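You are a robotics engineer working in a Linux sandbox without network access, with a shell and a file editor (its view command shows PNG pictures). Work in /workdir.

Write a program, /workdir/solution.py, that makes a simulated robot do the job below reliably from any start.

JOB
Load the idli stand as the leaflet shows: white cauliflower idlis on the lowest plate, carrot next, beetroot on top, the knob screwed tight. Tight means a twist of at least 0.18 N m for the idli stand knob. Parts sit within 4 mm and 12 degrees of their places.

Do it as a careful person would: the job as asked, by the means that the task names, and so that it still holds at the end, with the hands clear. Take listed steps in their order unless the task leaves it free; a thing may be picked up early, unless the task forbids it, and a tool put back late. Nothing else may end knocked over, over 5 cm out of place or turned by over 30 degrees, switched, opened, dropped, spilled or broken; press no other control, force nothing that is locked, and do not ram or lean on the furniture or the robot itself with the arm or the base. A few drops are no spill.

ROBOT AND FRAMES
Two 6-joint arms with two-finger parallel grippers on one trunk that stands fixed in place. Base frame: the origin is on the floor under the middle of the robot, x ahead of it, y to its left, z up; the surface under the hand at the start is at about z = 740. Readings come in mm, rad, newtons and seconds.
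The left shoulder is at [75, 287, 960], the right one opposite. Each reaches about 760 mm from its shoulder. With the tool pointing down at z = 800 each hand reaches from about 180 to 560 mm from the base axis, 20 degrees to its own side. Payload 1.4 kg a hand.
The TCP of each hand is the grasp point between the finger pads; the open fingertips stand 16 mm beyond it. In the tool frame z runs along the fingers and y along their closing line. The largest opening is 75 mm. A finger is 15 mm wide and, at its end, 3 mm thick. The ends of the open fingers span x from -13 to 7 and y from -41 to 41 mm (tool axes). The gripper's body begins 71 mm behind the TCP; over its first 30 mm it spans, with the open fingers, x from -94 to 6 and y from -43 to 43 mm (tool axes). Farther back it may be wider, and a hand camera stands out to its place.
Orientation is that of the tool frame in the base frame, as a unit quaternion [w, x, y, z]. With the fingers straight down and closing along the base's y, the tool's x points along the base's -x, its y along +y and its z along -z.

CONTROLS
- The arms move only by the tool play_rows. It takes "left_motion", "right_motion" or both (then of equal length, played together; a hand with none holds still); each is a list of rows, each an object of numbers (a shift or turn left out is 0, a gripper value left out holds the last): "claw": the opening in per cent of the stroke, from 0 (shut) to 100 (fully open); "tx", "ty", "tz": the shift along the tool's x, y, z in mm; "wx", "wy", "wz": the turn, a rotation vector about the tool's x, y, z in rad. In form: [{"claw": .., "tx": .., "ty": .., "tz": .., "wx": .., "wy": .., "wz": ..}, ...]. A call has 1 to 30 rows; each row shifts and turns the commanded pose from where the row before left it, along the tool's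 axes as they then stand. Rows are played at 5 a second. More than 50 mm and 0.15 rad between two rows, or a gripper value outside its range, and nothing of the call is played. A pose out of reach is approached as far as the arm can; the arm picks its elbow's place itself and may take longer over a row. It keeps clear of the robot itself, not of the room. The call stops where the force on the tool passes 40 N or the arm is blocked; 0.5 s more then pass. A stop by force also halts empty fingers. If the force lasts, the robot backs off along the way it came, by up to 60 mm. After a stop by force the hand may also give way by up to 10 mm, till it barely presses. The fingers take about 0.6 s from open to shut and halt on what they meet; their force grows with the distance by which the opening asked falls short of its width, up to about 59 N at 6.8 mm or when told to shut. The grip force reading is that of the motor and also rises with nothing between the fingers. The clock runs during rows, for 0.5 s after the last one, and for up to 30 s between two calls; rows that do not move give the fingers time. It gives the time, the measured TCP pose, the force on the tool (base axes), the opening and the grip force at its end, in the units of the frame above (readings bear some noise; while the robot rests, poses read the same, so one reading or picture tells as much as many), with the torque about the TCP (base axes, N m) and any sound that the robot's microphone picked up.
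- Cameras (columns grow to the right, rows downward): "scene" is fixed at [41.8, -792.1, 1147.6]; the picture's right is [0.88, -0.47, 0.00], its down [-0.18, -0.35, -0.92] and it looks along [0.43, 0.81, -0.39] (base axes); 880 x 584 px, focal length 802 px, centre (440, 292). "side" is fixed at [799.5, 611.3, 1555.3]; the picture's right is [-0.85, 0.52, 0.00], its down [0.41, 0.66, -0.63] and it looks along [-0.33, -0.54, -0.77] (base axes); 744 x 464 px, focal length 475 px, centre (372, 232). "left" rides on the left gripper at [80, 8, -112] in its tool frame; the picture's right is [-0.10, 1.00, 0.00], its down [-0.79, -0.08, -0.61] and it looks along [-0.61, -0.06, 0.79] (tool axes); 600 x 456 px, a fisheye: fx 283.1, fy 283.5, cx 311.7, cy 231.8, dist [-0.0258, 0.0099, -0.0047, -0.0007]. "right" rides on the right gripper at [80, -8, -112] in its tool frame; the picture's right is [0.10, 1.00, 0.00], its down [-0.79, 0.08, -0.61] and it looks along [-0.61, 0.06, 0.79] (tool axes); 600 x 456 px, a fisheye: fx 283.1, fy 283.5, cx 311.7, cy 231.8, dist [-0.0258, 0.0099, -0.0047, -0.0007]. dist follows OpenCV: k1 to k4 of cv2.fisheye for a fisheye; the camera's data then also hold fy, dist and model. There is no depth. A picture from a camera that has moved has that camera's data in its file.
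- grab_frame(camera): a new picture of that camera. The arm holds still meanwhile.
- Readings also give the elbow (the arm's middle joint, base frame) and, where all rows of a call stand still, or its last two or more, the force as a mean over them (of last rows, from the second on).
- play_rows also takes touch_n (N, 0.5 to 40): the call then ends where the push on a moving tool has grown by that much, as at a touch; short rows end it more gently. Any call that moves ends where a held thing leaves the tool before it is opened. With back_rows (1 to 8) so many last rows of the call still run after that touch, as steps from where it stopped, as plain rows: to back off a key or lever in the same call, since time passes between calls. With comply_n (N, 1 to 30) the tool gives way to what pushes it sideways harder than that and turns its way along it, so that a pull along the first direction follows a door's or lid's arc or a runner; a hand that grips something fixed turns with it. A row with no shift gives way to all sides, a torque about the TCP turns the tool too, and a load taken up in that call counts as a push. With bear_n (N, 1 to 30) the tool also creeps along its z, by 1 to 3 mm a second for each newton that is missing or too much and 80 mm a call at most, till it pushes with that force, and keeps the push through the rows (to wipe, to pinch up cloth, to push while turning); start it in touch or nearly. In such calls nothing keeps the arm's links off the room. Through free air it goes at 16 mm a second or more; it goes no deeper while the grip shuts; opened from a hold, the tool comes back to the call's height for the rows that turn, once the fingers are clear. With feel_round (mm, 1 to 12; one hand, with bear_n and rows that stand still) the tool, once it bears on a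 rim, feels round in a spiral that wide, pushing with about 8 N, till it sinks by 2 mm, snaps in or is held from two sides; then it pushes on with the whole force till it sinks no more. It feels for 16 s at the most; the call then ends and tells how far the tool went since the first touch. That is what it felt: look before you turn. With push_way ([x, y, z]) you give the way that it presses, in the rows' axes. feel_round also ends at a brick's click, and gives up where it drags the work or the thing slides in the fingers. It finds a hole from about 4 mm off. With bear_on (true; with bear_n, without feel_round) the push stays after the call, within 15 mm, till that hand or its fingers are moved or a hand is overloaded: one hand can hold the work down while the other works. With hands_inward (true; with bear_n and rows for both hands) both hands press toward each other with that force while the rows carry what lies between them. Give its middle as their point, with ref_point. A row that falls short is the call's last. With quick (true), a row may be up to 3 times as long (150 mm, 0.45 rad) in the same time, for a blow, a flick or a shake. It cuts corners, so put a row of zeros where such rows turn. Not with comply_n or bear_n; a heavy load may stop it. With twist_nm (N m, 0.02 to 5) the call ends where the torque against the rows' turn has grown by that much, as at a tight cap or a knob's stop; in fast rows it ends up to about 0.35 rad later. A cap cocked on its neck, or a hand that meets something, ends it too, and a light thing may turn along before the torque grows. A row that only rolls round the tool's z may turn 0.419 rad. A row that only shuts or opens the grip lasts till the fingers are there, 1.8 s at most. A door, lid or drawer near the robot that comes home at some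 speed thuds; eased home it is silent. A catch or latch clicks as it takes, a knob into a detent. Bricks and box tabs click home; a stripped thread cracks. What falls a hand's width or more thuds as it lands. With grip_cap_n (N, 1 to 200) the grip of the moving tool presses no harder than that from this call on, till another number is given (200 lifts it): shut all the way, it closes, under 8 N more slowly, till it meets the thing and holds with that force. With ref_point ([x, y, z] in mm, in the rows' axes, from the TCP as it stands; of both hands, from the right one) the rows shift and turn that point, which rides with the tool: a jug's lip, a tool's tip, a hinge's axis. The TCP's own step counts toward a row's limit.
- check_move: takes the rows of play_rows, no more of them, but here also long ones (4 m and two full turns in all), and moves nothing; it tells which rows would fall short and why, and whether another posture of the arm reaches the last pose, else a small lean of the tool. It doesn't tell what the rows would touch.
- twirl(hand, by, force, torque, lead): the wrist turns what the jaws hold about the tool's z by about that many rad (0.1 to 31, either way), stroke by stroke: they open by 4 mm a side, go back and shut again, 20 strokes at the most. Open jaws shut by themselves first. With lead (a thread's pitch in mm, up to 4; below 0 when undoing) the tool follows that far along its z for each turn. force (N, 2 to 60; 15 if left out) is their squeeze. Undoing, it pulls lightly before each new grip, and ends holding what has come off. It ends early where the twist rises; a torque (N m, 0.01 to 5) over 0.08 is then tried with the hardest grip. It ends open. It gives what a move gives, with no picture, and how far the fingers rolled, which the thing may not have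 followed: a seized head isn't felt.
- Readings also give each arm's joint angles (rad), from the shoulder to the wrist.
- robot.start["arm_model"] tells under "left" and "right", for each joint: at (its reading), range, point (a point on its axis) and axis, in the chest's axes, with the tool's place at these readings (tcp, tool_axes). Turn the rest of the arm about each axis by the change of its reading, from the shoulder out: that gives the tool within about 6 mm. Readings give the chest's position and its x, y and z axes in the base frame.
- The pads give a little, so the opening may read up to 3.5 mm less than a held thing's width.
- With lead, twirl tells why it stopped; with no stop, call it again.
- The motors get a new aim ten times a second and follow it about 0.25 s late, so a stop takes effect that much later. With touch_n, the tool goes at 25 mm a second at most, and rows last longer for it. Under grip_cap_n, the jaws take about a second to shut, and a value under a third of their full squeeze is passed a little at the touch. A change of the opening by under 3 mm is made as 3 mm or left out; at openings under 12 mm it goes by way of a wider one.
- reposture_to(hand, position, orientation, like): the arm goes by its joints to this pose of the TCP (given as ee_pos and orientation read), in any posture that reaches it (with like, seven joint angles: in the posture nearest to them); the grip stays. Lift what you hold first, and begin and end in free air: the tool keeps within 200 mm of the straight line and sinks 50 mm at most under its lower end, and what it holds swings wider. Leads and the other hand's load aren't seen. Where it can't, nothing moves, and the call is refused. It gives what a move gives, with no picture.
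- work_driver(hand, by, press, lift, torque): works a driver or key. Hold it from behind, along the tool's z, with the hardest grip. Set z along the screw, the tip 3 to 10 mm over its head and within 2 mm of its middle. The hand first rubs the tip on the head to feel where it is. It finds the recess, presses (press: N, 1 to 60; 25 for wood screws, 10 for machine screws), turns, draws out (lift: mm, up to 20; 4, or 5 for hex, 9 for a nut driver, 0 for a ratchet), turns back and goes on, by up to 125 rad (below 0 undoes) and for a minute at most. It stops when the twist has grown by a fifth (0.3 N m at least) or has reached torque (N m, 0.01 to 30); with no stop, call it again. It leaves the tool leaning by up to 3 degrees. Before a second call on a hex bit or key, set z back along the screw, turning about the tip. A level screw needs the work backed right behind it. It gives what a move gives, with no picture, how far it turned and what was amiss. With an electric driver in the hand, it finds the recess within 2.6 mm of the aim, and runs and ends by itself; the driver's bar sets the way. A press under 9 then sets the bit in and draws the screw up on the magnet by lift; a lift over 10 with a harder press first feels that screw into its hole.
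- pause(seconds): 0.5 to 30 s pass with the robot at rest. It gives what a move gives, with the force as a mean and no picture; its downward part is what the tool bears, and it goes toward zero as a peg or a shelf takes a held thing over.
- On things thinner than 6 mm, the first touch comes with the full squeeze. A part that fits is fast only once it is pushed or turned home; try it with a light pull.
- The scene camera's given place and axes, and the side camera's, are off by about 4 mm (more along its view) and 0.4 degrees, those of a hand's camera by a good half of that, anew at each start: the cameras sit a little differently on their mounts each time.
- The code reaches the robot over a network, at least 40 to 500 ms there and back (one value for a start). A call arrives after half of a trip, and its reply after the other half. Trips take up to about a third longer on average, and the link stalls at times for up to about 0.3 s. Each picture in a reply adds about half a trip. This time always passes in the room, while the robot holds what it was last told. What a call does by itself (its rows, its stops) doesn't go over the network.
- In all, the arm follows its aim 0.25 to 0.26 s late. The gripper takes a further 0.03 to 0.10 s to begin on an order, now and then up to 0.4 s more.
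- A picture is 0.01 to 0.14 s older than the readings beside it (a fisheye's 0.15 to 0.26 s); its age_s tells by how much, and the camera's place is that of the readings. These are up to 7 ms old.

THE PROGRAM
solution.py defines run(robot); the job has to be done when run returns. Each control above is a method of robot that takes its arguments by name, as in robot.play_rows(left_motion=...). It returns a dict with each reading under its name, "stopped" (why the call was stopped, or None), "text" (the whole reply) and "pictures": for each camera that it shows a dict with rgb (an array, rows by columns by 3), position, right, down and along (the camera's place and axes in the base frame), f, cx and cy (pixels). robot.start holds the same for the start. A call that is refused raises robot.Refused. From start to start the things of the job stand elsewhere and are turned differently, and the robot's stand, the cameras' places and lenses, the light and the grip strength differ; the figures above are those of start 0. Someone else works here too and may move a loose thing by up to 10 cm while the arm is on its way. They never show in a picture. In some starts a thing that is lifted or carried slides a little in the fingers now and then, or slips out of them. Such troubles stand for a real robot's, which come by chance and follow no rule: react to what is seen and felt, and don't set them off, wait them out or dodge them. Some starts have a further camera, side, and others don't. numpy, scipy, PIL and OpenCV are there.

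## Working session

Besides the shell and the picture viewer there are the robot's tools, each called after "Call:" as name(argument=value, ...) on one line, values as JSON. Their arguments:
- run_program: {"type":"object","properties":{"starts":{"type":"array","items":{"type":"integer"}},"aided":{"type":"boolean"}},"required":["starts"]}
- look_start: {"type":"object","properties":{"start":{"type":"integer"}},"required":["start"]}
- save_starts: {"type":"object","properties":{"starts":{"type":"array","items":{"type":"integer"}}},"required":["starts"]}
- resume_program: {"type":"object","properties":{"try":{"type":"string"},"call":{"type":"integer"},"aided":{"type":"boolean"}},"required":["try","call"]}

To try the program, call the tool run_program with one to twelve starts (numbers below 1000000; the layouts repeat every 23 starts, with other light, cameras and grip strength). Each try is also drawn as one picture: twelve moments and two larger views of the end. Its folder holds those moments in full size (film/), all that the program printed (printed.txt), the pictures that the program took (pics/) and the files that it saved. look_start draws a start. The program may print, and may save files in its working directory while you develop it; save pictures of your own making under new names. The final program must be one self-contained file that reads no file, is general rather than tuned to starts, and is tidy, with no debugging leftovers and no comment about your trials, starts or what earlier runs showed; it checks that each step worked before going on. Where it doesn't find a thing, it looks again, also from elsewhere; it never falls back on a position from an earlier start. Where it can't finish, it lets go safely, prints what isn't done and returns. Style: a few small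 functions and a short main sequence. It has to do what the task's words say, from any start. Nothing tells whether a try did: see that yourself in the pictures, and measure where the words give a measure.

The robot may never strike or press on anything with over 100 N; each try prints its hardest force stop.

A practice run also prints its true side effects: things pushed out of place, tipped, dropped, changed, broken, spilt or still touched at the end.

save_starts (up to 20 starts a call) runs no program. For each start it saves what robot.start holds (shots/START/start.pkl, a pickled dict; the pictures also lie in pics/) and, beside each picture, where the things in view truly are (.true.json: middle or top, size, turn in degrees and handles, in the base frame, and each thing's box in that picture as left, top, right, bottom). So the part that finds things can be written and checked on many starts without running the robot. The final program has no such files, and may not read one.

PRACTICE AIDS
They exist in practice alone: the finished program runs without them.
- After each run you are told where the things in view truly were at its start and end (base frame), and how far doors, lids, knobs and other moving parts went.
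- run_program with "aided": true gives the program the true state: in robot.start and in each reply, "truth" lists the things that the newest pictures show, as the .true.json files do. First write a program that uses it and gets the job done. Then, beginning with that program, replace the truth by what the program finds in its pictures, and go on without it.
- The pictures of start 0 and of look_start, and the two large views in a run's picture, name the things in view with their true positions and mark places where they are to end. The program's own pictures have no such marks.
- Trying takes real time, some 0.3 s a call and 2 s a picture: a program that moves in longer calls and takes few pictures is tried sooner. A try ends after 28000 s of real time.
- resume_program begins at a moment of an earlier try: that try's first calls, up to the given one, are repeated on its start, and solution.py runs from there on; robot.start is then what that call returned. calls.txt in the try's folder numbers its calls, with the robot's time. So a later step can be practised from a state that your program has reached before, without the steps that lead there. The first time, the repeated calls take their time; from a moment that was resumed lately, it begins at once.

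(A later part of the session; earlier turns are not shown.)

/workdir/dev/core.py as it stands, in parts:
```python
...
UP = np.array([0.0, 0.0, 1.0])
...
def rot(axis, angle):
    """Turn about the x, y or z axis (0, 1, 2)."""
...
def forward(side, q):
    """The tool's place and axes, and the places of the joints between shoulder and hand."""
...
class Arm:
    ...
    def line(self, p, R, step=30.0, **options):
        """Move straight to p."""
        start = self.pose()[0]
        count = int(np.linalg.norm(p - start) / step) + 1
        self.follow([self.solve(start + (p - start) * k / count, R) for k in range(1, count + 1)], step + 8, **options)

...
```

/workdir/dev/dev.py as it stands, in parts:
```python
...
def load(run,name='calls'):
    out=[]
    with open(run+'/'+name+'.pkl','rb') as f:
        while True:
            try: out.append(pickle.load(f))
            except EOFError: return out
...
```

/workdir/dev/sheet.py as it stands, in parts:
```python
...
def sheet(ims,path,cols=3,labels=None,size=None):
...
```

```bash
cd /workdir && f() { awk -v a=$2 -v b=$3 '$1>=a && $1<=b' runs/013_start$1/log.txt | grep -v -E "TEXT.*stops so far: [0-9]+\]|settle" | sed -E 's/ local .*//' | cut -c1-${4:-150}; }; f 2 78 190 | grep -v missing; echo; f 7 107 200 230
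```

```text
  78   look 29 left [458.5 -52.2 929.6] fiiiiksss 24
  78 site [316. -64. 740.] [445.01 348.18]
  78  grip foot [459.2 -52.6 742.4] [left [170. -35. 130.]] 4.04
  79   travel left [459.2 -52.6 934.9] spare 3.00 4 ends 15.77
  81   look 30 left [458.6 -54.3 934.1] pfiiiiiiiis 24
  83  gripped foot 7.80 [-0.7 -1.7  0.7]
  85   look 31 left [459.2 -53.1 928.8] piiiiiiiiis 23
  85   travel left [315.5 -63.9 920.7] spare 31.60 1 ends 56.60
  87   look 32 left [315.  -65.4 915.9] iksssi 23
  93   look 33 left [316.3 -65.2 934.6] fiiiiksss 24
  93 DONE 20 left; t 152.10
  93  grip spacer [ 305.3 -211.2  754.6] [right [310.  25. 330.]] 5.13
  93   travel left [280. 420. 980.] spare 3.00 4 ends 19.13
  96   travel right [ 305.3 -211.2  806.1] spare 3.00 1 ends 25.89
  98   look 34 right [ 304.  -213.8  804.9] fiiks 24
 100  gripped spacer 20.60 [-0.6 -0.3 -0.8]
 102    held [ 0.7 -0.2  0.3] 0.83
 102   look 35 right [ 306.4 -210.5  806.9] pfiik 23
 102   travel right [315.1 -63.4 943.7] spare 3.00 4 ends 23.33
 104    held [ 0.5 -0.   0.2] 0.69
 104   look 36 right [313.9 -63.7 944.6] pppfiiiiiiksss 23
 105  lower 918.00 [-0.1  0.6 -0.7] 20.60
 106    held [-0.  -0.1 -0. ] 0.67
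 106   look 37 right [314.6 -63.  928. ] pppfiiiiiksss 23
 107  lower 898.00 [-1.5 -0.1 -0.8] 20.60
 108  lower 879.00 [-0.4 -0.6 -0.7] 20.60
 109  lower 778.50 [-0.8  0.  -0.1] 20.60
 113   look 38 right [313.5 -62.7 935.1] pppfiiiiiksss 23
 113 DONE 19 left; t 185.50
 113  grip plate [364.3 138.1 753.7] [right [120.  25. 110.]] 4.84
 114   travel right [364.3 138.1 819.2] spare 3.00 4 ends 21.24
 117   look 39 right [365.2 135.6 819.4] pppfs 23
 117    holes 17 0.31 [-1.7  1.4  0.1] [ 0.1 -0.   9.4]
 117  grip plate [364.3 138.  753.7] [left [210.  25. 240.]] 5.12
 117   travel right [ 280. -420.  980.] spare 19.11 1 ends 44.11
 120   travel left [364.3 138.  819.2] spare 19.07 1 ends 44.07
 122   look 40 left [364.7 139.3 818.2] pfsss 23
 122    holes 19 0.27 [ 0.1 -0.1  0.1] [-0.   0.2  9.4]
 126  gripped plate 21.10 [-0.8  0.2 -0. ]
 128    holes 18 0.31 [ 0.5  0.6 -0.2] [-0.2  0.4  0.1]
 128   look 41 left [365.  138.2 821.3] fsss 22
 128   travel left [315.4 -64.7 957.7] spare -16.83 5 ends 38.35
 130    holes 18 0.33 [ 0.1  0.4 -0.3] [ 2.1 -1.5 -0.4]
 130   look 42 left [315.5 -66.1 960.1] iiiiiiiiiiiikss 22
 131  lower 918.00 [-0.3  0.5  0.8] 21.10
 132    holes 18 0.36 [0.  0.1 0. ] [ 0.1 -0.1 -0. ]
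 132   look 43 left [315.6 -63.7 944. ] iiiiiiiiiiiikss 22
 135  lower 898.00 [ 1.9 -3.   3.4] 21.10
 136  lower 879.00 [ 5.1 -5.5 11.6] 21.10
 137  lower 901.00 [-0.8  0.8 -1.8] 21.10
 138  lower 879.00 [ 1.7 -3.6 13.4] 21.10
 139  lower 901.00 [ 0.1  1.5 -1.9] 21.10
 140  lower 879.00 [ 2.9 -6.5 13.2] 21.10
 141  lower 901.00 [-0.7  0.7  0.7] 21.10
 141 TROUBLE plate a pose is out of reach
 141 TRUE [[stand [296. -91. 825.] -142 0] [space [305. 288. 748.] 6 0] [plate [312. -65. 916.] -61 14] [cauli [ 407. -245.  757.] -100 0] [cauli [ 48
 142   travel left [363.3 137.  820. ] spare -18.10 5 ends 35.03
 144    holes 17 0.34 [-2.  -0.9  0.6] [-6.5 11.2 -5.4]
 144   look 44 left [360.4 135.2 819.5] sss 22
 150   look 45 left [359.6 136.3 815.1] psss 23
 150  grip plate [361.  137.9 754. ] [right [120.  25. 110.]] 4.84
 150   travel left [280. 420. 980.] spare 14.89 1 ends 39.89
 153   travel right [361.  137.9 819.5] spare 19.00 1 ends 44.00
 155   look 46 right [359.1 136.6 820.5] ppps 23
 155    holes 18 0.25 [-0.5 -0.2 -0.3] [0.1 0.1 9.6]
 155  grip plate [361. 138. 754.] [left [210.  25. 240.]] 5.10
 155   travel right [ 280. -420.  980.] spare 19.72 1 ends 44.72
 158   travel left [361.  138.  819.5] spare 18.99 1 ends 43.99
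 160   look 47 left [359.4 138.4 820.7] psss 23
 160    holes 19 0.21 [-0.7 -0.9  0.6] [0.1 0.1 9.5]
 168  gripped plate 21.10 [-2.6 -0.3 -1.3]
 170    holes 18 0.31 [-0.1  0.2 -0.9] [-0.1  0.3 -0.1]
 170   look 48 left [361.8 136.7 818.6] sss 22
 170   travel left [314.8 -65.6 957.1] spare -18.22 5 ends 37.80
 172    holes 18 0.33 [ 0.   0.1 -0.1] [ 0.1 -0.  -0.1]
 172   look 49 left [315.6 -69.9 957.4] iiiiiiiiiiikss 22
 173  lower 918.00 [-1.1 -2.2  2.2] 21.10
 174    holes 18 0.31 [ 0.  0. -0.] [-0.1  0.   0. ]
 174   look 50 left [314.3 -67.8 944.9] iiiiiiiiiiiikss 22
 178  lower 898.00 [ 3.2 -2.2  2.9] 21.10
 179  lower 879.00 [ 5.5 -5.5 12.5] 21.10
 180  lower 901.00 [ 1.1  0.7 -1.2] 21.10
 181  lower 879.00 [ 3.8 -3.3 12.3] 21.10
 182  lower 901.00 [ 0.9  0.2 -0.6] 21.10
 183  lower 879.00 [ 2.  -7.3 12.2] 21.10
 184  lower 901.00 [-0.6  0.2 -1.1] 21.10
 184 TROUBLE plate a pose is out of reach
 184 TRUE [[stand [296. -91. 825.] -142 0] [space [305. 288. 748.] 6 0] [plate [313. -66. 916.] -62 14] [cauli [ 407. -245.  757.] -100 0] [cauli [ 48
 185   travel left [358.9 136.4 819.3] spare -18.88 5 ends 38.07
 187    holes 17 0.31 [-1.8 -0.8  0.6] [-6.6 11.6 -6.2]
 187   look 51 left [357.  136.4 817.3] sss 22

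 107   look 32 right [488.7 -84.  931.7] ppfks 21
 107 site [312. -40. 740.] [423.21 362.08]
 107  grip foot [488.5 -82.5 742.4] [right [190. -35. 230.]] 4.04
 108   travel right [488.5 -82.5 934.9] spare 3.00 4 ends 16.89
 110    pruned spacer [590.6 -64.2 755.2] 16 False
 110   look 33 right [489.1 -83.5 932.3] ppfk 20
 112  gripped foot 7.80 [-0.6 -0.3 -1.2]
 114   look 34 right [489.2 -81.3 934.8] ppk 19
 114   travel right [311.8 -40.7 918.8] spare 29.56 1 ends 54.56
 116   look 35 right [309.8 -39.1 920.2] kspS 20
 122   look 36 right [310.1 -42.4 932.7] pfkss 21
 122 DONE 20 left; t 189.50
 122  grip spacer [589.6 -65.3 755. ] None inf
 122  grip spacer [313.7 275.7 755.4] [left [240.  25. 240.]] 5.19
 122   travel right [ 280. -420.  980.] spare 3.00 4 ends 18.19
 125   travel left [313.7 275.7 806.9] spare 17.95 1 ends 42.95
 127   look 37 left [311.8 275.6 807.9] ppss 21
 129  gripped spacer 20.40 [-2.4 -0.4 -0.4]
 131    held [-0.6 -0.4 -0.3] 0.79
 131   look 38 left [310.6 276.1 807.3] pps 20
 131   travel left [312.2 -41.2 944.1] spare 3.00 4 ends 23.32
 133    held [-0.  -1.3 -0. ] 0.65
 133   look 39 left [310.4 -42.3 943.5] fiiiiiiiiiiikss 20
 134  lower 918.00 [-0.7 -0.5 -1.9] 20.40
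 135    held [ 0.6 -0.2  0.3] 0.69
 135   look 40 left [311.8 -41.6 926.7] fiiiiiiiiikss 20
 141  lower 898.00 [-0.5  1.3 -1.5] 20.40
 142  lower 879.00 [-0.7 -0.   0.9] 20.40
 143  lower 778.50 [-0.1 -0.3  1.2] 20.40
 147   look 41 left [313.7 -41.4 932.5] fiiiiiiiiikss 20
 147 DONE 19 left; t 227.20
 147  grip plate [367.5 160.2 754.2] [left [240.  25. 240.]] 4.63
 148   travel left [367.5 160.2 819.7] spare 3.00 3 ends 18.55
 150   look 42 left [367.9 159.7 816.4] ppss 20
 150    holes 12 0.28 [ 0.6  0.9 -0.1] [-0.   0.1  5.1]
 150  grip plate [367.6 160.  754.1] [left [210.  25. 250.]] 5.38
 151   travel left [367.6 160.  819.6] spare 15.52 1 ends 40.52
 153   look 43 left [366.  159.5 818.6] pfsss 20
 153    holes 19 0.31 [-0.1 -1.4 -0.3] [-0.1  0.2  5.1]
 157  gripped plate 21.10 [ 0.2 -0.2  0.1]
 159    holes 17 0.31 [ 0.4 -0.1 -0.8] [-0.4  0.2 -0.4]
 159   look 44 left [365.6 160.9 819.7] fsss 19
 159   travel left [313.3 -40.  958.5] spare -20.18 5 ends 39.05
 161    holes 16 0.33 [ 0.   0.8 -0.2] [ 4.1 -0.7 -1.4]
 161   look 45 left [315.5 -41.4 959. ] iiiiiiiks 19
 162  lower 918.00 [ 0.6 -1.3 -2.3] 20.70
 163    holes 17 0.30 [-0.  -0.1 -0. ] [ 0.2 -0.1 -0. ]
 163   look 46 left [314.2 -41.4 941.7] iiiiiiiiks 19
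 166  lower 898.00 [ 2.1 -3.2  4.5] 20.70
 167  lower 879.00 [ 7.1 -5.3  4.7] 20.70
 168  lower 766.00 [  8.5 -32.6  71.3] 21.40
 168 TROUBLE plate the plate sticks on the rod
 168 TRUE [[stand [302. -96. 825.] -55 0] [space [594. -53. 748.] -67 0] [plate [329. -66. 859.] -41 9] [cauli [ 338. -217.  757.] -102 0] [cauli [ 411. -293.  757.] 3 0] [cauli [ 408. -443.  757.] -69 0] [cauli [ 483. -369.  757.
 169   travel left [367.4 160.  820.7] spare -10.81 5 ends -2.10
 171    pruned foot [313.5 -39.7 742.4] 8 True
 171    holes 16 0.25 [1.5 1.1 1.6] [ 4.1 -5.4 -0.9]
 171   look 47 left [369.7 162.8 816.6] sssF 19
 177   look 48 left [367.2 159.2 810.3] psss 20
 177  grip plate [365.2 159.7 753.9] [left [240.  25. 240.]] 4.75
 178   travel left [365.2 159.7 819.4] spare 9.70 1 ends 34.70
 180   look 49 left [364.3 159.8 817.8] ppss 20
 180    holes 12 0.33 [-0.3 -0.2 -0. ] [0.  0.1 5. ]
 180  grip plate [365.1 160.  753.8] [left [280.  25. 240.]] 5.13
 181   travel left [365.1 160.  819.3] spare 15.95 1 ends 41.94
 183   look 50 left [363.6 159.5 818.7] pp 20
 183    holes 24 0.20 [-1.8 -0.9 -0.2] [-0.  -0.   4.9]
 186  gripped plate 20.70 [-0.5  0.1 -1.6]
 188    holes 18 0.30 [-0.2  0.4 -0.8] [-0.   0.1  0.6]
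 188   look 51 left [365.9 160.8 819.4] p 19
 188   travel left [294.9 -99.5 956.7] spare 6.91 4 ends 37.32
 190    holes 18 0.32 [ 0.   0.  -0.1] [-0.1 -0.   0.1]
 190   look 52 left [292.7 -98.4 953.9] iiiiiiiiikss 19
 191  lower 918.00 [-0.6  0.7 -4.4] 20.70
 192    holes 18 0.32 [-0.  -0.   0.1] [ 0. -0.  0.]
 192   look 53 left [294.3 -99.2 937.8] iiiiiiiiikss 19
 195  lower 898.00 [0.2 0.7 0.2] 20.70
 196  lower 879.00 [ 0.4 -0.3  5.7] 20.70
 197  lower 766.00 [-3.7 -2.6 -1.7] 20.70
```

```bash
cd /workdir && f() { awk -v a=$2 -v b=$3 '$1>=a && $1<=b' runs/013_start$1/log.txt | grep -v -E "TEXT.*stops so far: [0-9]+\]" | sed -E 's/ local .*//' | cut -c1-${4:-150}; }; f 1 39 52 400; echo; f 11 205 213; python3 - <<'E'
import sys; sys.path.insert(0,'/workdir/dev')
import dev
for run,ns in(('013_start1',(40,42)),('013_start11',(211,))):
    L=dev.load('/workdir/runs/'+run)
    for n in ns: print(n,L[n]['name'],[[round(v,3) for v in r.values()] for r in L[n]['kw'].get('right_motion',[])][:8]); print('\n'.join(l for l in L[n]['r']['text'].split('\n') if not l.startswith(('left','chest'))))
E
python3 dev/show.py 013_start1 41 46 013_start11 209 013_start6 194-194 190-193
```

```text
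  39   look 18 right [ 299.7 -378.6  890.3] iiiiiiiiiiii 24
  39 MAP [[plate [365.8 264.1] 8] [foot [482.8  58.6] 13] [white [ 505.9 -214.9] 9] [carrot [ 431.9 -216.2] 10] [beetroot [ 504.8 -140.2] 12] [white [ 431.  -141.1] 12] [knob [375.4 109.1] 10] [spacer [367.5 -17.8] 9] [spacer [296.3 137.5] 6] [spacer [ 315.3 -905.3] 1] [spacer [532.8 -42.7] 11] [spacer [ 315.3 -905.3] 1] [spacer [ 315.3 -905.4] 1] [plate [564.4 283. ] 9] [plate [464.3 435.4] 6] [s
  39 site [312. -24. 740.] [410.46 373.74]
  39  grip spacer [367.5 -17.8 754.4] [right [220.   0. 220.]] 4.01
  40   travel right [367.5 -17.8 805.9] spare 10.09 1 ends 35.09
  42   look 19 right [364.2 -16.8 806.8] piiiisss 24
  42 STOPPED stopped in row 3 (right hand): the arm was blocked; the commanded pose is now the measured one
  42 TEXT play_rows [the right forearm leant on something, up to 13 N stops so far: 1 stopped in row 3 (right hand): the arm was blocked; the commanded pose is now the measured one]
  44 TROUBLE foot stopped in row 3 (right hand): the arm was blocked; the commanded pose is now the measured one
  44 TRUE [[stand [488.  58. 825.] -93 0] [space [373. -19. 748.] -69 0] [plate [371. 264. 754.] -84 0] [cauli [ 436. -142.  757.] -100 0] [cauli [ 512. -216.  757.] 5 0] [cauli [ 514. -366.  757.] -67 0] [cauli [ 587. -290.  757.] 157 0] [space [630.  71. 748.] 151 0] [plate [570. 283. 754.] -59 0] [carro [ 438. -217.  757.] 158 0] [carro [ 440. -367.  757.] -157 0] [carro [ 513. -291.  757.] 102
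  47   look 20 right [368.5 -16.9 802.8] piiiss 24
  47 site [312. -24. 740.] [410.46 373.74]
  47  grip spacer [367.7 -17.7 754.4] [right [150.   0. 150.]] 4.02
  48   travel right [367.7 -17.7 805.9] spare 9.56 1 ends 34.56
  50   look 21 right [366.6 -18.6 802.4] fkssi 24
  51    settle [-0.7 -0.6 -0.8] [-0.2  0.  -0.1]
  52  gripped spacer 21.60 [-0.9 -0.3 -0.7]

 205   look 65 right [232.  -49.8 805.7] f 20
 205 TROUBLE plate the spacer is not where it was
 205 TRUE [[stand [308. -86. 825.] 40 0] [space [229. -52. 748.] 147 0] [plate [325. 115. 754.] -80 0] [cauli [ 328. -286.  757.] -89 0] [cauli [ 416.
 208   look 66 right [230.8 -49.7 852.8] s 20
 208  grip spacer [233.4 -51.1 755.3] [right [300. -48. 190.]] 10.50
 209   travel right [233.4 -51.1 806.8] spare 0.62 1 ends 5.81
 211   look 67 right [232.6 -51.4 805.8] fs 20
 211 STOPPED stopped in row 3 (right hand): the arm was blocked; the commanded pose is now the measured one
 211 TEXT play_rows [the right forearm leant on something, up to 14 N stops so far: 1 stopped in row 3 (right hand): the arm was blocked; the commande
 213 TROUBLE plate stopped in row 3 (right hand): the arm was blocked; the commanded pose is now the measured one
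 213 TRUE [[stand [308. -85. 825.] 40 0] [space [229. -52. 748.] 147 0] [plate [325. 115. 754.] -80 0] [cauli [ 328. -286.  757.] -89 0] [cauli [ 416.
 213 GIVEN UP the plate could not be put in its place
40 play_rows [[6.057, 14.425, 6.627, 0.03, -0.022, -0.122], [5.642, 15.46, 6.795, 0.03, -0.021, -0.122], [5.16, 16.492, 6.942, 0.029, -0.02, -0.123], [4.61, 17.515, 7.065, 0.028, -0.018, -0.123], [3.991, 18.526, 7.165, 0.028, -0.017, -0.123], [3.304, 19.521, 7.241, 0.027, -0.017, -0.123], [2.547, 20.494, 7.291, 0.026, -0.016, -0.124], [1.722, 21.44, 7.314, 0.025, -0.015, -0.124]]
t: 83.3
right_ee_pos: [372.0, -20.7, 820.5]
right_orientation: [-0.022, -0.368, 0.93, 0.001]
right_wrist_force: [-3.2, -2.3, 0.1]
right_wrist_torque: [0.02, 0.05, -0.02]
right_finger_gap: 40.0
right_gripper_force: 0.0
right_joint angles: [0.726, 0.909, 0.0, 1.155, 1.119, 1.555, -0.026]
right_elbow: [230.8, -148.0, 1122.0]
right joints allow a turn about the tool's z of: [2.094, -2.094]
42 play_rows [[4.653, -3.698, 30.238, 0.001, 0.013, 0.039], [-1.701, -1.9, 27.864, -0.003, -0.0, -0.021], [0.0, 0.0, 0.0, 0.0, 0.0, 0.0]]
t: 85.9
right_ee_pos: [376.1, -21.7, 768.9]
right_orientation: [-0.018, -0.365, 0.931, 0.003]
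right_wrist_force: [0.0, -0.2, 0.6]
right_wrist_torque: [0.0, 0.02, 0.04]
right_finger_gap: 40.0
right_gripper_force: 0.2
right_joint angles: [0.717, 0.988, 0.0, 1.222, 0.965, 1.552, -0.03]
right_elbow: [241.1, -142.0, 1106.0]
right joints allow a turn about the tool's z of: [2.094, -2.094]
the right forearm leant on something, up to 13 N
stops so far: 1
stopped in row 3 (right hand): the arm was blocked; the commanded pose is now the measured one
211 play_rows [[16.06, 0.07, 20.711, -0.004, -0.023, -0.005], [20.696, -1.044, 17.865, 0.0, 0.003, 0.004], [0.0, 0.0, 0.0, 0.0, 0.0, 0.0]]
t: 265.1
right_ee_pos: [239.9, -56.5, 771.9]
right_orientation: [-0.194, 0.792, -0.457, -0.356]
right_wrist_force: [1.2, 0.0, -0.8]
right_wrist_torque: [0.02, 0.0, -0.02]
right_finger_gap: 40.2
right_gripper_force: 0.0
right_joint angles: [0.62, 0.447, 0.0, 2.335, 0.281, 0.738, -1.44]
right_elbow: [169.2, -222.0, 1198.0]
right joints allow a turn about the tool's z of: [3.665, -0.524]
the right forearm leant on something, up to 14 N
stops so far: 1
stopped in row 3 (right hand): the arm was blocked; the commanded pose is now the measured one
```

View /workdir/tmp/a.png

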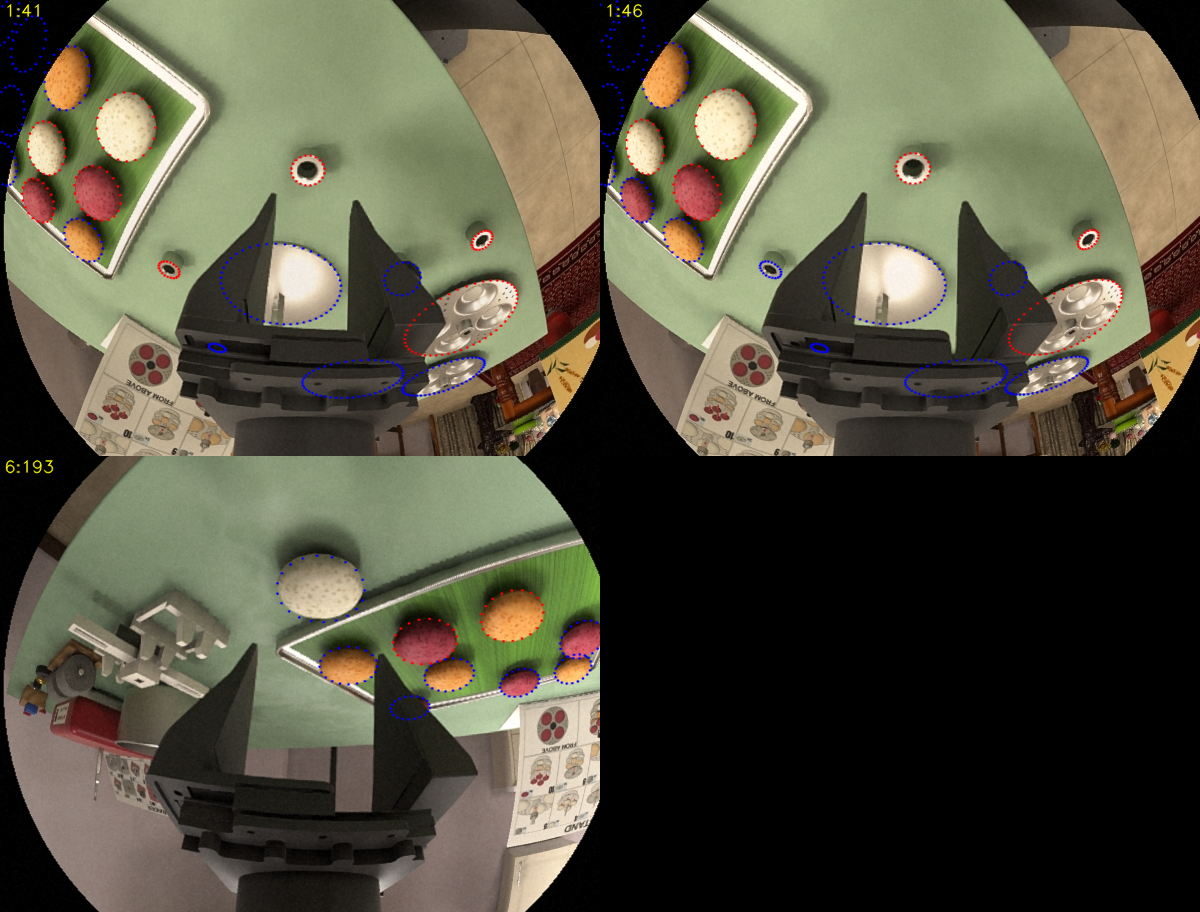

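```bash
cd /workdir && cat > tmp/wrist.py <<'E'
import sys; sys.path.insert(0,'/workdir/dev')
from show import *
import pickle
ims=[];lab=[]
for st,camn,name in [(0,'scene','right'),(0,'side','left'),(2,'scene','right'),(5,'scene','right'),(7,'scene','right'),(9,'scene','right')]:
    S=pickle.load(open(f'/workdir/shots/{st}/start.pkl','rb')); p=S['pictures'][camn]; side=1 if name=='left' else -1
    q=np.delete(S[name+'_joint angles'],2); P,R,J=forward(side,q); A=np.array([p['right'],p['down'],p['along']])
    def pr(X): X=(np.array(X)-p['position'])@A.T; return X[...,:2]/X[...,2:]*p['f']+[p['cx'],p['cy']]
    c=pr(J[3]+20*UP); d=np.linalg.norm(J[3]-p['position']); k=1.6*d/p['f']; M=np.array([[k,0,300-k*c[0]],[0,k,280-k*c[1]]])
    m=cv2.warpAffine(p['rgb'],M,(600,600),flags=cv2.INTER_CUBIC); m=np.uint8(255*(m/255)**0.6)
    def px(X): return tuple(np.int32(M@np.r_[pr(X),1]))
    for a,b in zip(J,J[1:]+[P]): cv2.line(m,px(a),px(b),(255,0,0),1)
    out=rot(2,-side*q[0])[:,0]
    for j in J[2:]:
        cv2.circle(m,px(j),int(45*1.6),(255,255,0),1)
        for r in(50,100): cv2.circle(m,px(j+r*out),3,(0,255,0),-1)
    ims.append(m); lab.append(f'{st} {camn} {np.round(q,2)}')
sheet(ims,'/workdir/tmp/a.png',3,lab)
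E
python3 tmp/wrist.py
```

```text
(no output)
```

View /workdir/tmp/a.png

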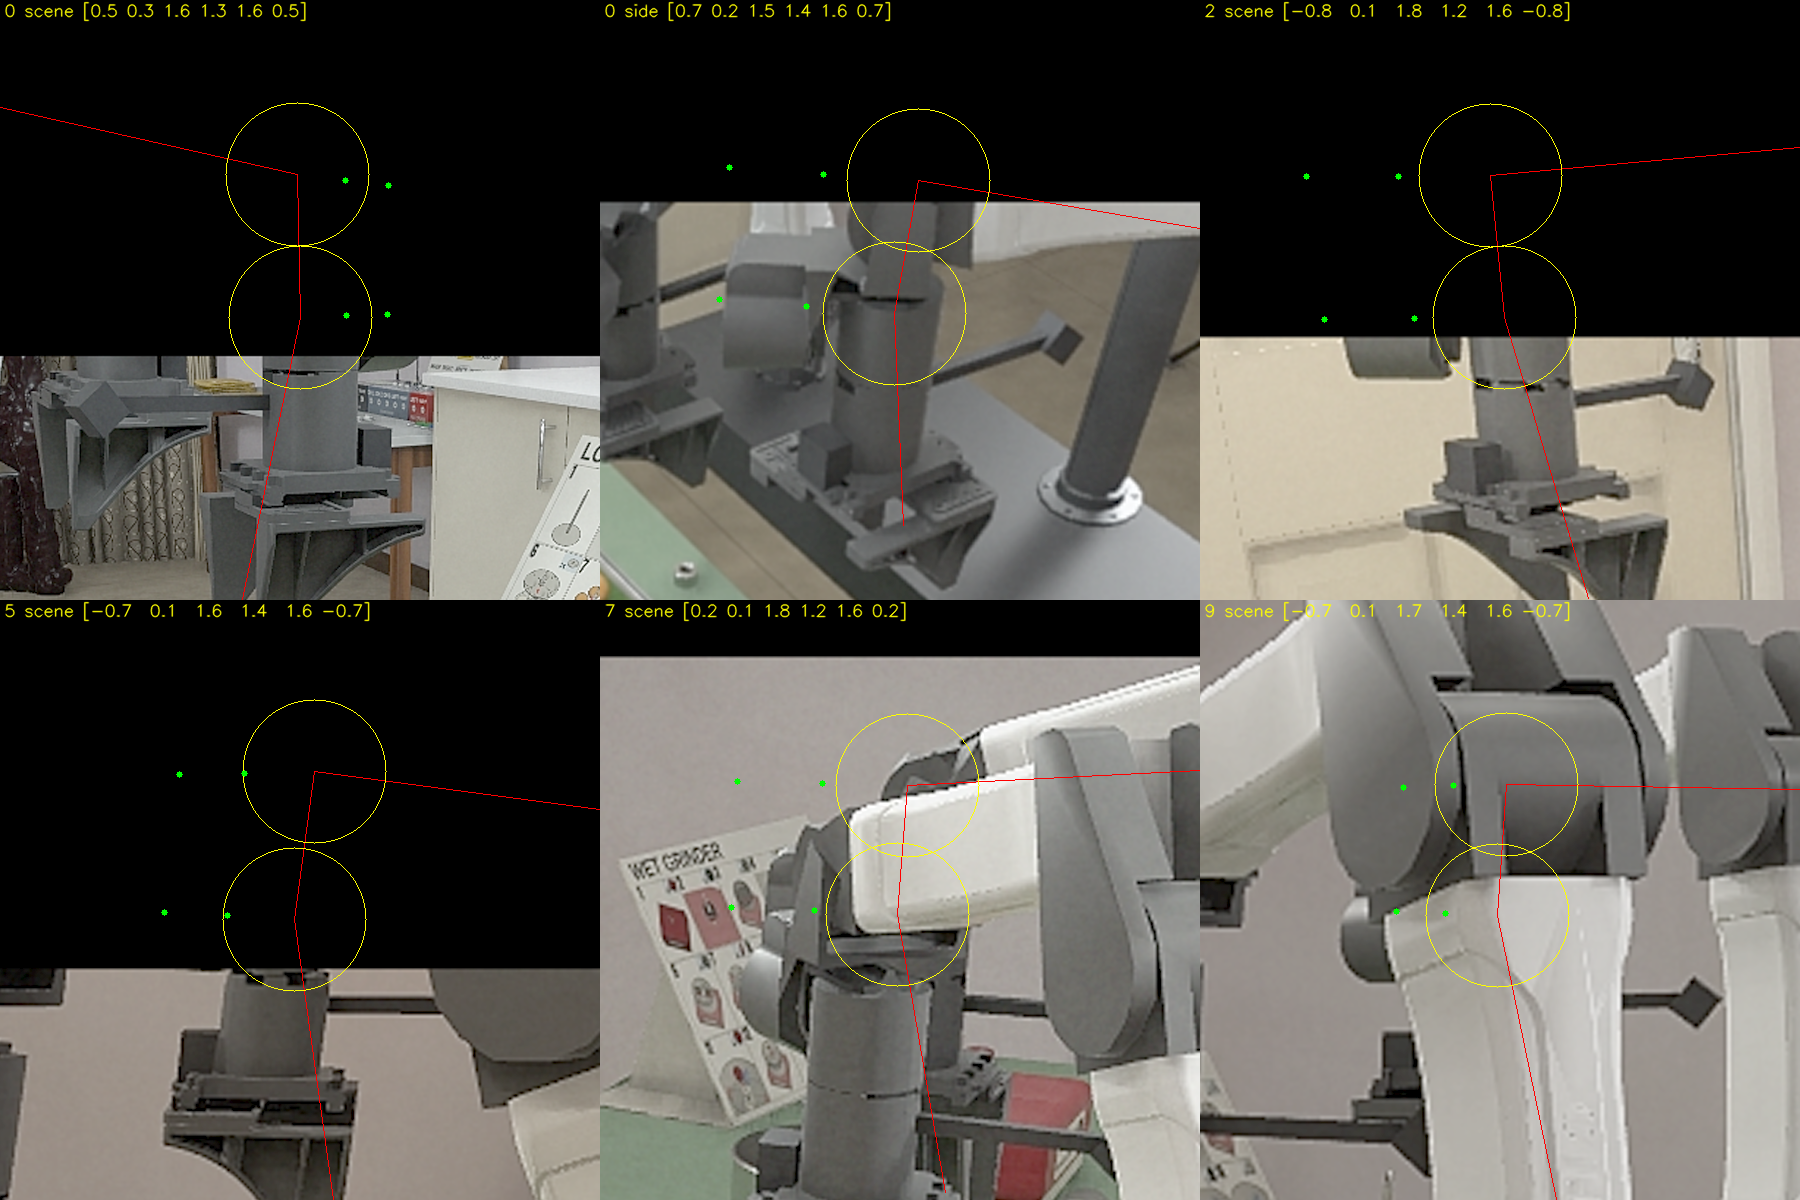

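```bash
cd /workdir && f() { awk -v a=$2 -v b=$3 '$1>=a && $1<=b' runs/013_start$1/log.txt | grep -v -E "TEXT.*stops so far: [0-9]+\]|settle" | sed -E 's/ local .*//' | cut -c1-${4:-150}; }; f 6 120 215 | grep -E "grip|cup|TROUB"; echo; f 7 200 320| grep -E "grip|cup|TROUB" | uniq -f1; echo; f 9 690 722; echo;  f 10 430 446; echo;  f 3 540 556; python3 dev/show.py 013_start3 544-570 013_start9 708-730
```

```text
 123  grip white [416.3 -94.8 757.5] [right [230. -10. 240.]] 6.86
 132  gripped white 48.70 [-1.1 -1.6 -0.6]
 141  in cup [-1.1 -0.2  0. ] 0.66
 141  grip white [ 507.4 -147.1  757.4] [right [240. -10. 320.]] 7.62
 151  gripped white 49.30 [-2.1 -0.3 -1.1]
 161  in cup [-0.9 -0.2  0. ] 0.80
 161  grip white [ 598.7 -199.4  757.2] None inf
 161  grip white [ 547.8 -291.2  757.3] [right [160. -10. 140.]] 6.82
 167  gripped white 49.70 [ 0.1 -0.2 -0.6]
 177  in cup [-0.6 -2.1  0. ] 0.67
 177  grip white [ 598.3 -199.4  757.3] None inf
 177  grip white [ 598.3 -199.4  757.3] [right [150. -30. 150.]] 5.05
 183  gripped white 49.50 [-0.9  0.1 -1.2]
 194 TROUBLE white the idli is not where it was put
 197  grip white [ 373.2 -293.7  757.2] [right [230. -10. 230.]] 6.83
 203  gripped white 49.70 [-1.3 -0.4 -0.9]
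 213  in cup [-0.1  1.2  0. ] 0.65
 213  grip spacer [376.1 159.2 755.3] [left [200.  20. 230.]] 5.90

 201  grip white [ 332.1 -223.8  757.3] [right [300.   0. 150.]] 5.54
 208  gripped white 48.60 [-1.4 -1.2 -0.1]
 217  in cup [-2.9 -1.6  0. ] 0.70
 220  gripped white 49.30 [0.7 0.5 1.8]
 230  in cup [-1.5 -1.4  0. ] 0.71
 230  grip white [ 403.2 -301.3  757.2] [right [180.   0. 240.]] 6.32
 236  gripped white 49.60 [-0.4 -0.4 -2.1]
 249  in cup [-1.3 -1.6  0. ] 0.68
 249  grip white [ 474.  -378.9  757.2] [right [120.   0. 330.]] 5.57
 255  gripped white 49.00 [2.1 0.7 0.9]
 266  in cup [-4.1 -2.2  0. ] 0.83
 271  gripped white 49.60 [-0.4 -0.6 -0.7]
 282  in cup [-2.1 -1.4  0. ] 0.85
 285  gripped white 49.00 [-0.7  0.6  0.8]
 294  in cup [-1.8 -0.9  0. ] 0.84
 294  grip white [ 397.5 -450.8  757.4] None inf
 294  grip white [ 397.5 -450.8  757.4] [right [150.   0. 170.]] 3.92
 301  gripped white 49.60 [1.2 0.5 0.8]
 311 TROUBLE white the idli is not where it was put
 314  grip white [ 413.3 -563.1  757.4] None inf
 314  grip white [ 413.3 -563.1  757.4] [right [110.   0. 110.]] 3.13
 317 TROUBLE white the idli is not where it was

 696   look 177 left [314.1  -0.5 923.4] p 3
 696    holes 18 0.25 [-0.4  0.   0.2] [  0.    0.1 -40.2]
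 696  wind 45.00 press 2 twist 0.03 -0.02 spun -0.05 31.50 [-0.2 -0.5 -0.6]
 698   look 178 left [314.2  -0.2 922.7] p 3
 698    holes 20 0.29 [-0.2  0.3 -0.2] [ -0.   -0.1 -40.3]
 698  wind 0.00 press 2 twist 0.12 0.07 spun 0.15 31.50 [-0.1 -0.3 -1.3]
 700   look 179 left [314.2  -0.1 922.7] p 3
 700    holes 18 0.33 [-0.   0.4 -0.3] [  0.1   0.  -40.4]
 700  wind -45.00 press 2 twist 0.08 0.03 spun 0.07 31.50 [-0.1 -0.2 -1.3]
 702   look 180 left [314.   -0.2 922.6] p 3
 702    holes 20 0.37 [ 0.3  0.2 -0.4] [  0.    0.  -40.7]
 702  wind -90.00 press 2 twist 0.13 0.08 spun 0.37 31.50 [-0.2 -0.3 -1.4]
 713   look 181 left [314.8  -1.2 924.2] p 3
 713    holes 18 0.29 [-0.3 -0.  -0.2] [ 0.1  0.1 21.2]
 713  wind 45.00 press 2 twist 0.28 0.23 spun 28.05 31.50 [ 0.6 -0.6  0.2]
 716   look 182 left [314.5  -1.7 924. ] p 3
 716    holes 18 0.34 [-0.3 -0.1 -0.6] [ 0.3  0.  20.9]
 716  wind 36.00 press 20 twist 0.36 0.31 spun 0.27 31.50 [ 0.5 -0.8  0. ]
 718   look 183 left [314.7  -1.4 923.8] p 3
 718    holes 18 0.31 [-0.2  0.1 -0.8] [ 0.3  0.2 20.8]
 718  wind 27.00 press 20 twist 0.45 0.40 spun 0.15 31.50 [ 0.6 -1.  -0.2]
 721 TROUBLE knob a pose is out of reach
 721 TRUE [[stand [324.  -4. 825.] -158 0] [space [323.  -3. 758.] -20 0] [plate [324.  -3. 780.] -68 0] [cauli [305. -47. 784.] 147 3] [cauli [368. -

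 431    holes 18 0.29 [-0.3  1.1 -0. ] [ 0.3 -0.  -0.4]
 431   look 109 left [460.5 432.  819.8]  9
 431   travel left [336.   62.3 956.1] spare 5.64 5 ends 36.97
 433    holes 18 0.32 [-0.1  0.1 -0.1] [-0.1 -0.1 -0. ]
 433   look 110 left [334.8  63.3 956.1] iiks 9
 434  lower 918.00 [-0.5  0.4 -2.5] 21.40
 435    holes 18 0.34 [0. 0. 0.] [ 0.1 -0.1 -0. ]
 435   look 111 left [335.9  62.8 938.6] iiks 9
 440  lower 898.00 [ 0.6 -0.6 -1.5] 21.40
 441  lower 879.00 [ 0.1 -0.3 -2.5] 21.40
 442  lower 854.00 [ 0.6 -0.5  8.7] 21.40
 442 TROUBLE plate the plate sticks on the rod
 442 TRUE [[stand [347.  68. 825.] -130 0] [space [346.  69. 846.] 18 0] [plate [347.  68. 780.] 46 0] [cauli [295.  65. 785.] -77 10] [cauli [346.  1
 443   travel left [460.7 429.3 818.2] spare 5.03 5 ends 38.02
 445    holes 18 0.32 [0. 0. 0.] [ 0.2  0.1 -0.1]
 445   look 112 left [459.  432.3 816.5]  9

 543   look 136 left [312.2  -5.2 936.3] p 2
 543 DONE 1 left; t 700.80
 543  grip knob [ 408.9 -517.6  764. ] [right [120.   0. 120.]] 4.08
 543   travel left [280. 420. 980.] spare 3.00 1 ends 21.39
 546   travel right [ 408.9 -517.6  819. ] spare 15.98 1 ends 40.98
 548   look 137 right [ 409.1 -517.   817.3] k 2
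 550  gripped knob 30.70 [-0.1  0.7 -0.1]
 550 STOPPED stopped in row 4 (right hand): the held thing left the tool; the commanded pose is now the measured one
 550 TEXT play_rows [stopped in row 4 (right hand): the held thing left the tool; the commanded pose is now the measured one]
 552 TROUBLE knob the knob slipped out of the fingers
 552 TRUE [[stand [310.  -9. 825.] 140 0] [space [311.  -9. 758.] -61 0] [plate [310.  -9. 780.] -130 0] [cauli [314. -57. 784.] 179 1] [cauli [359.  
 555   look 138 right [ 411.2 -518.7  869.2]  1
 555  missing {'knob': 1}
 555   travel right [ 400. -480.  900.] spare 102.98 1 ends 127.98
```

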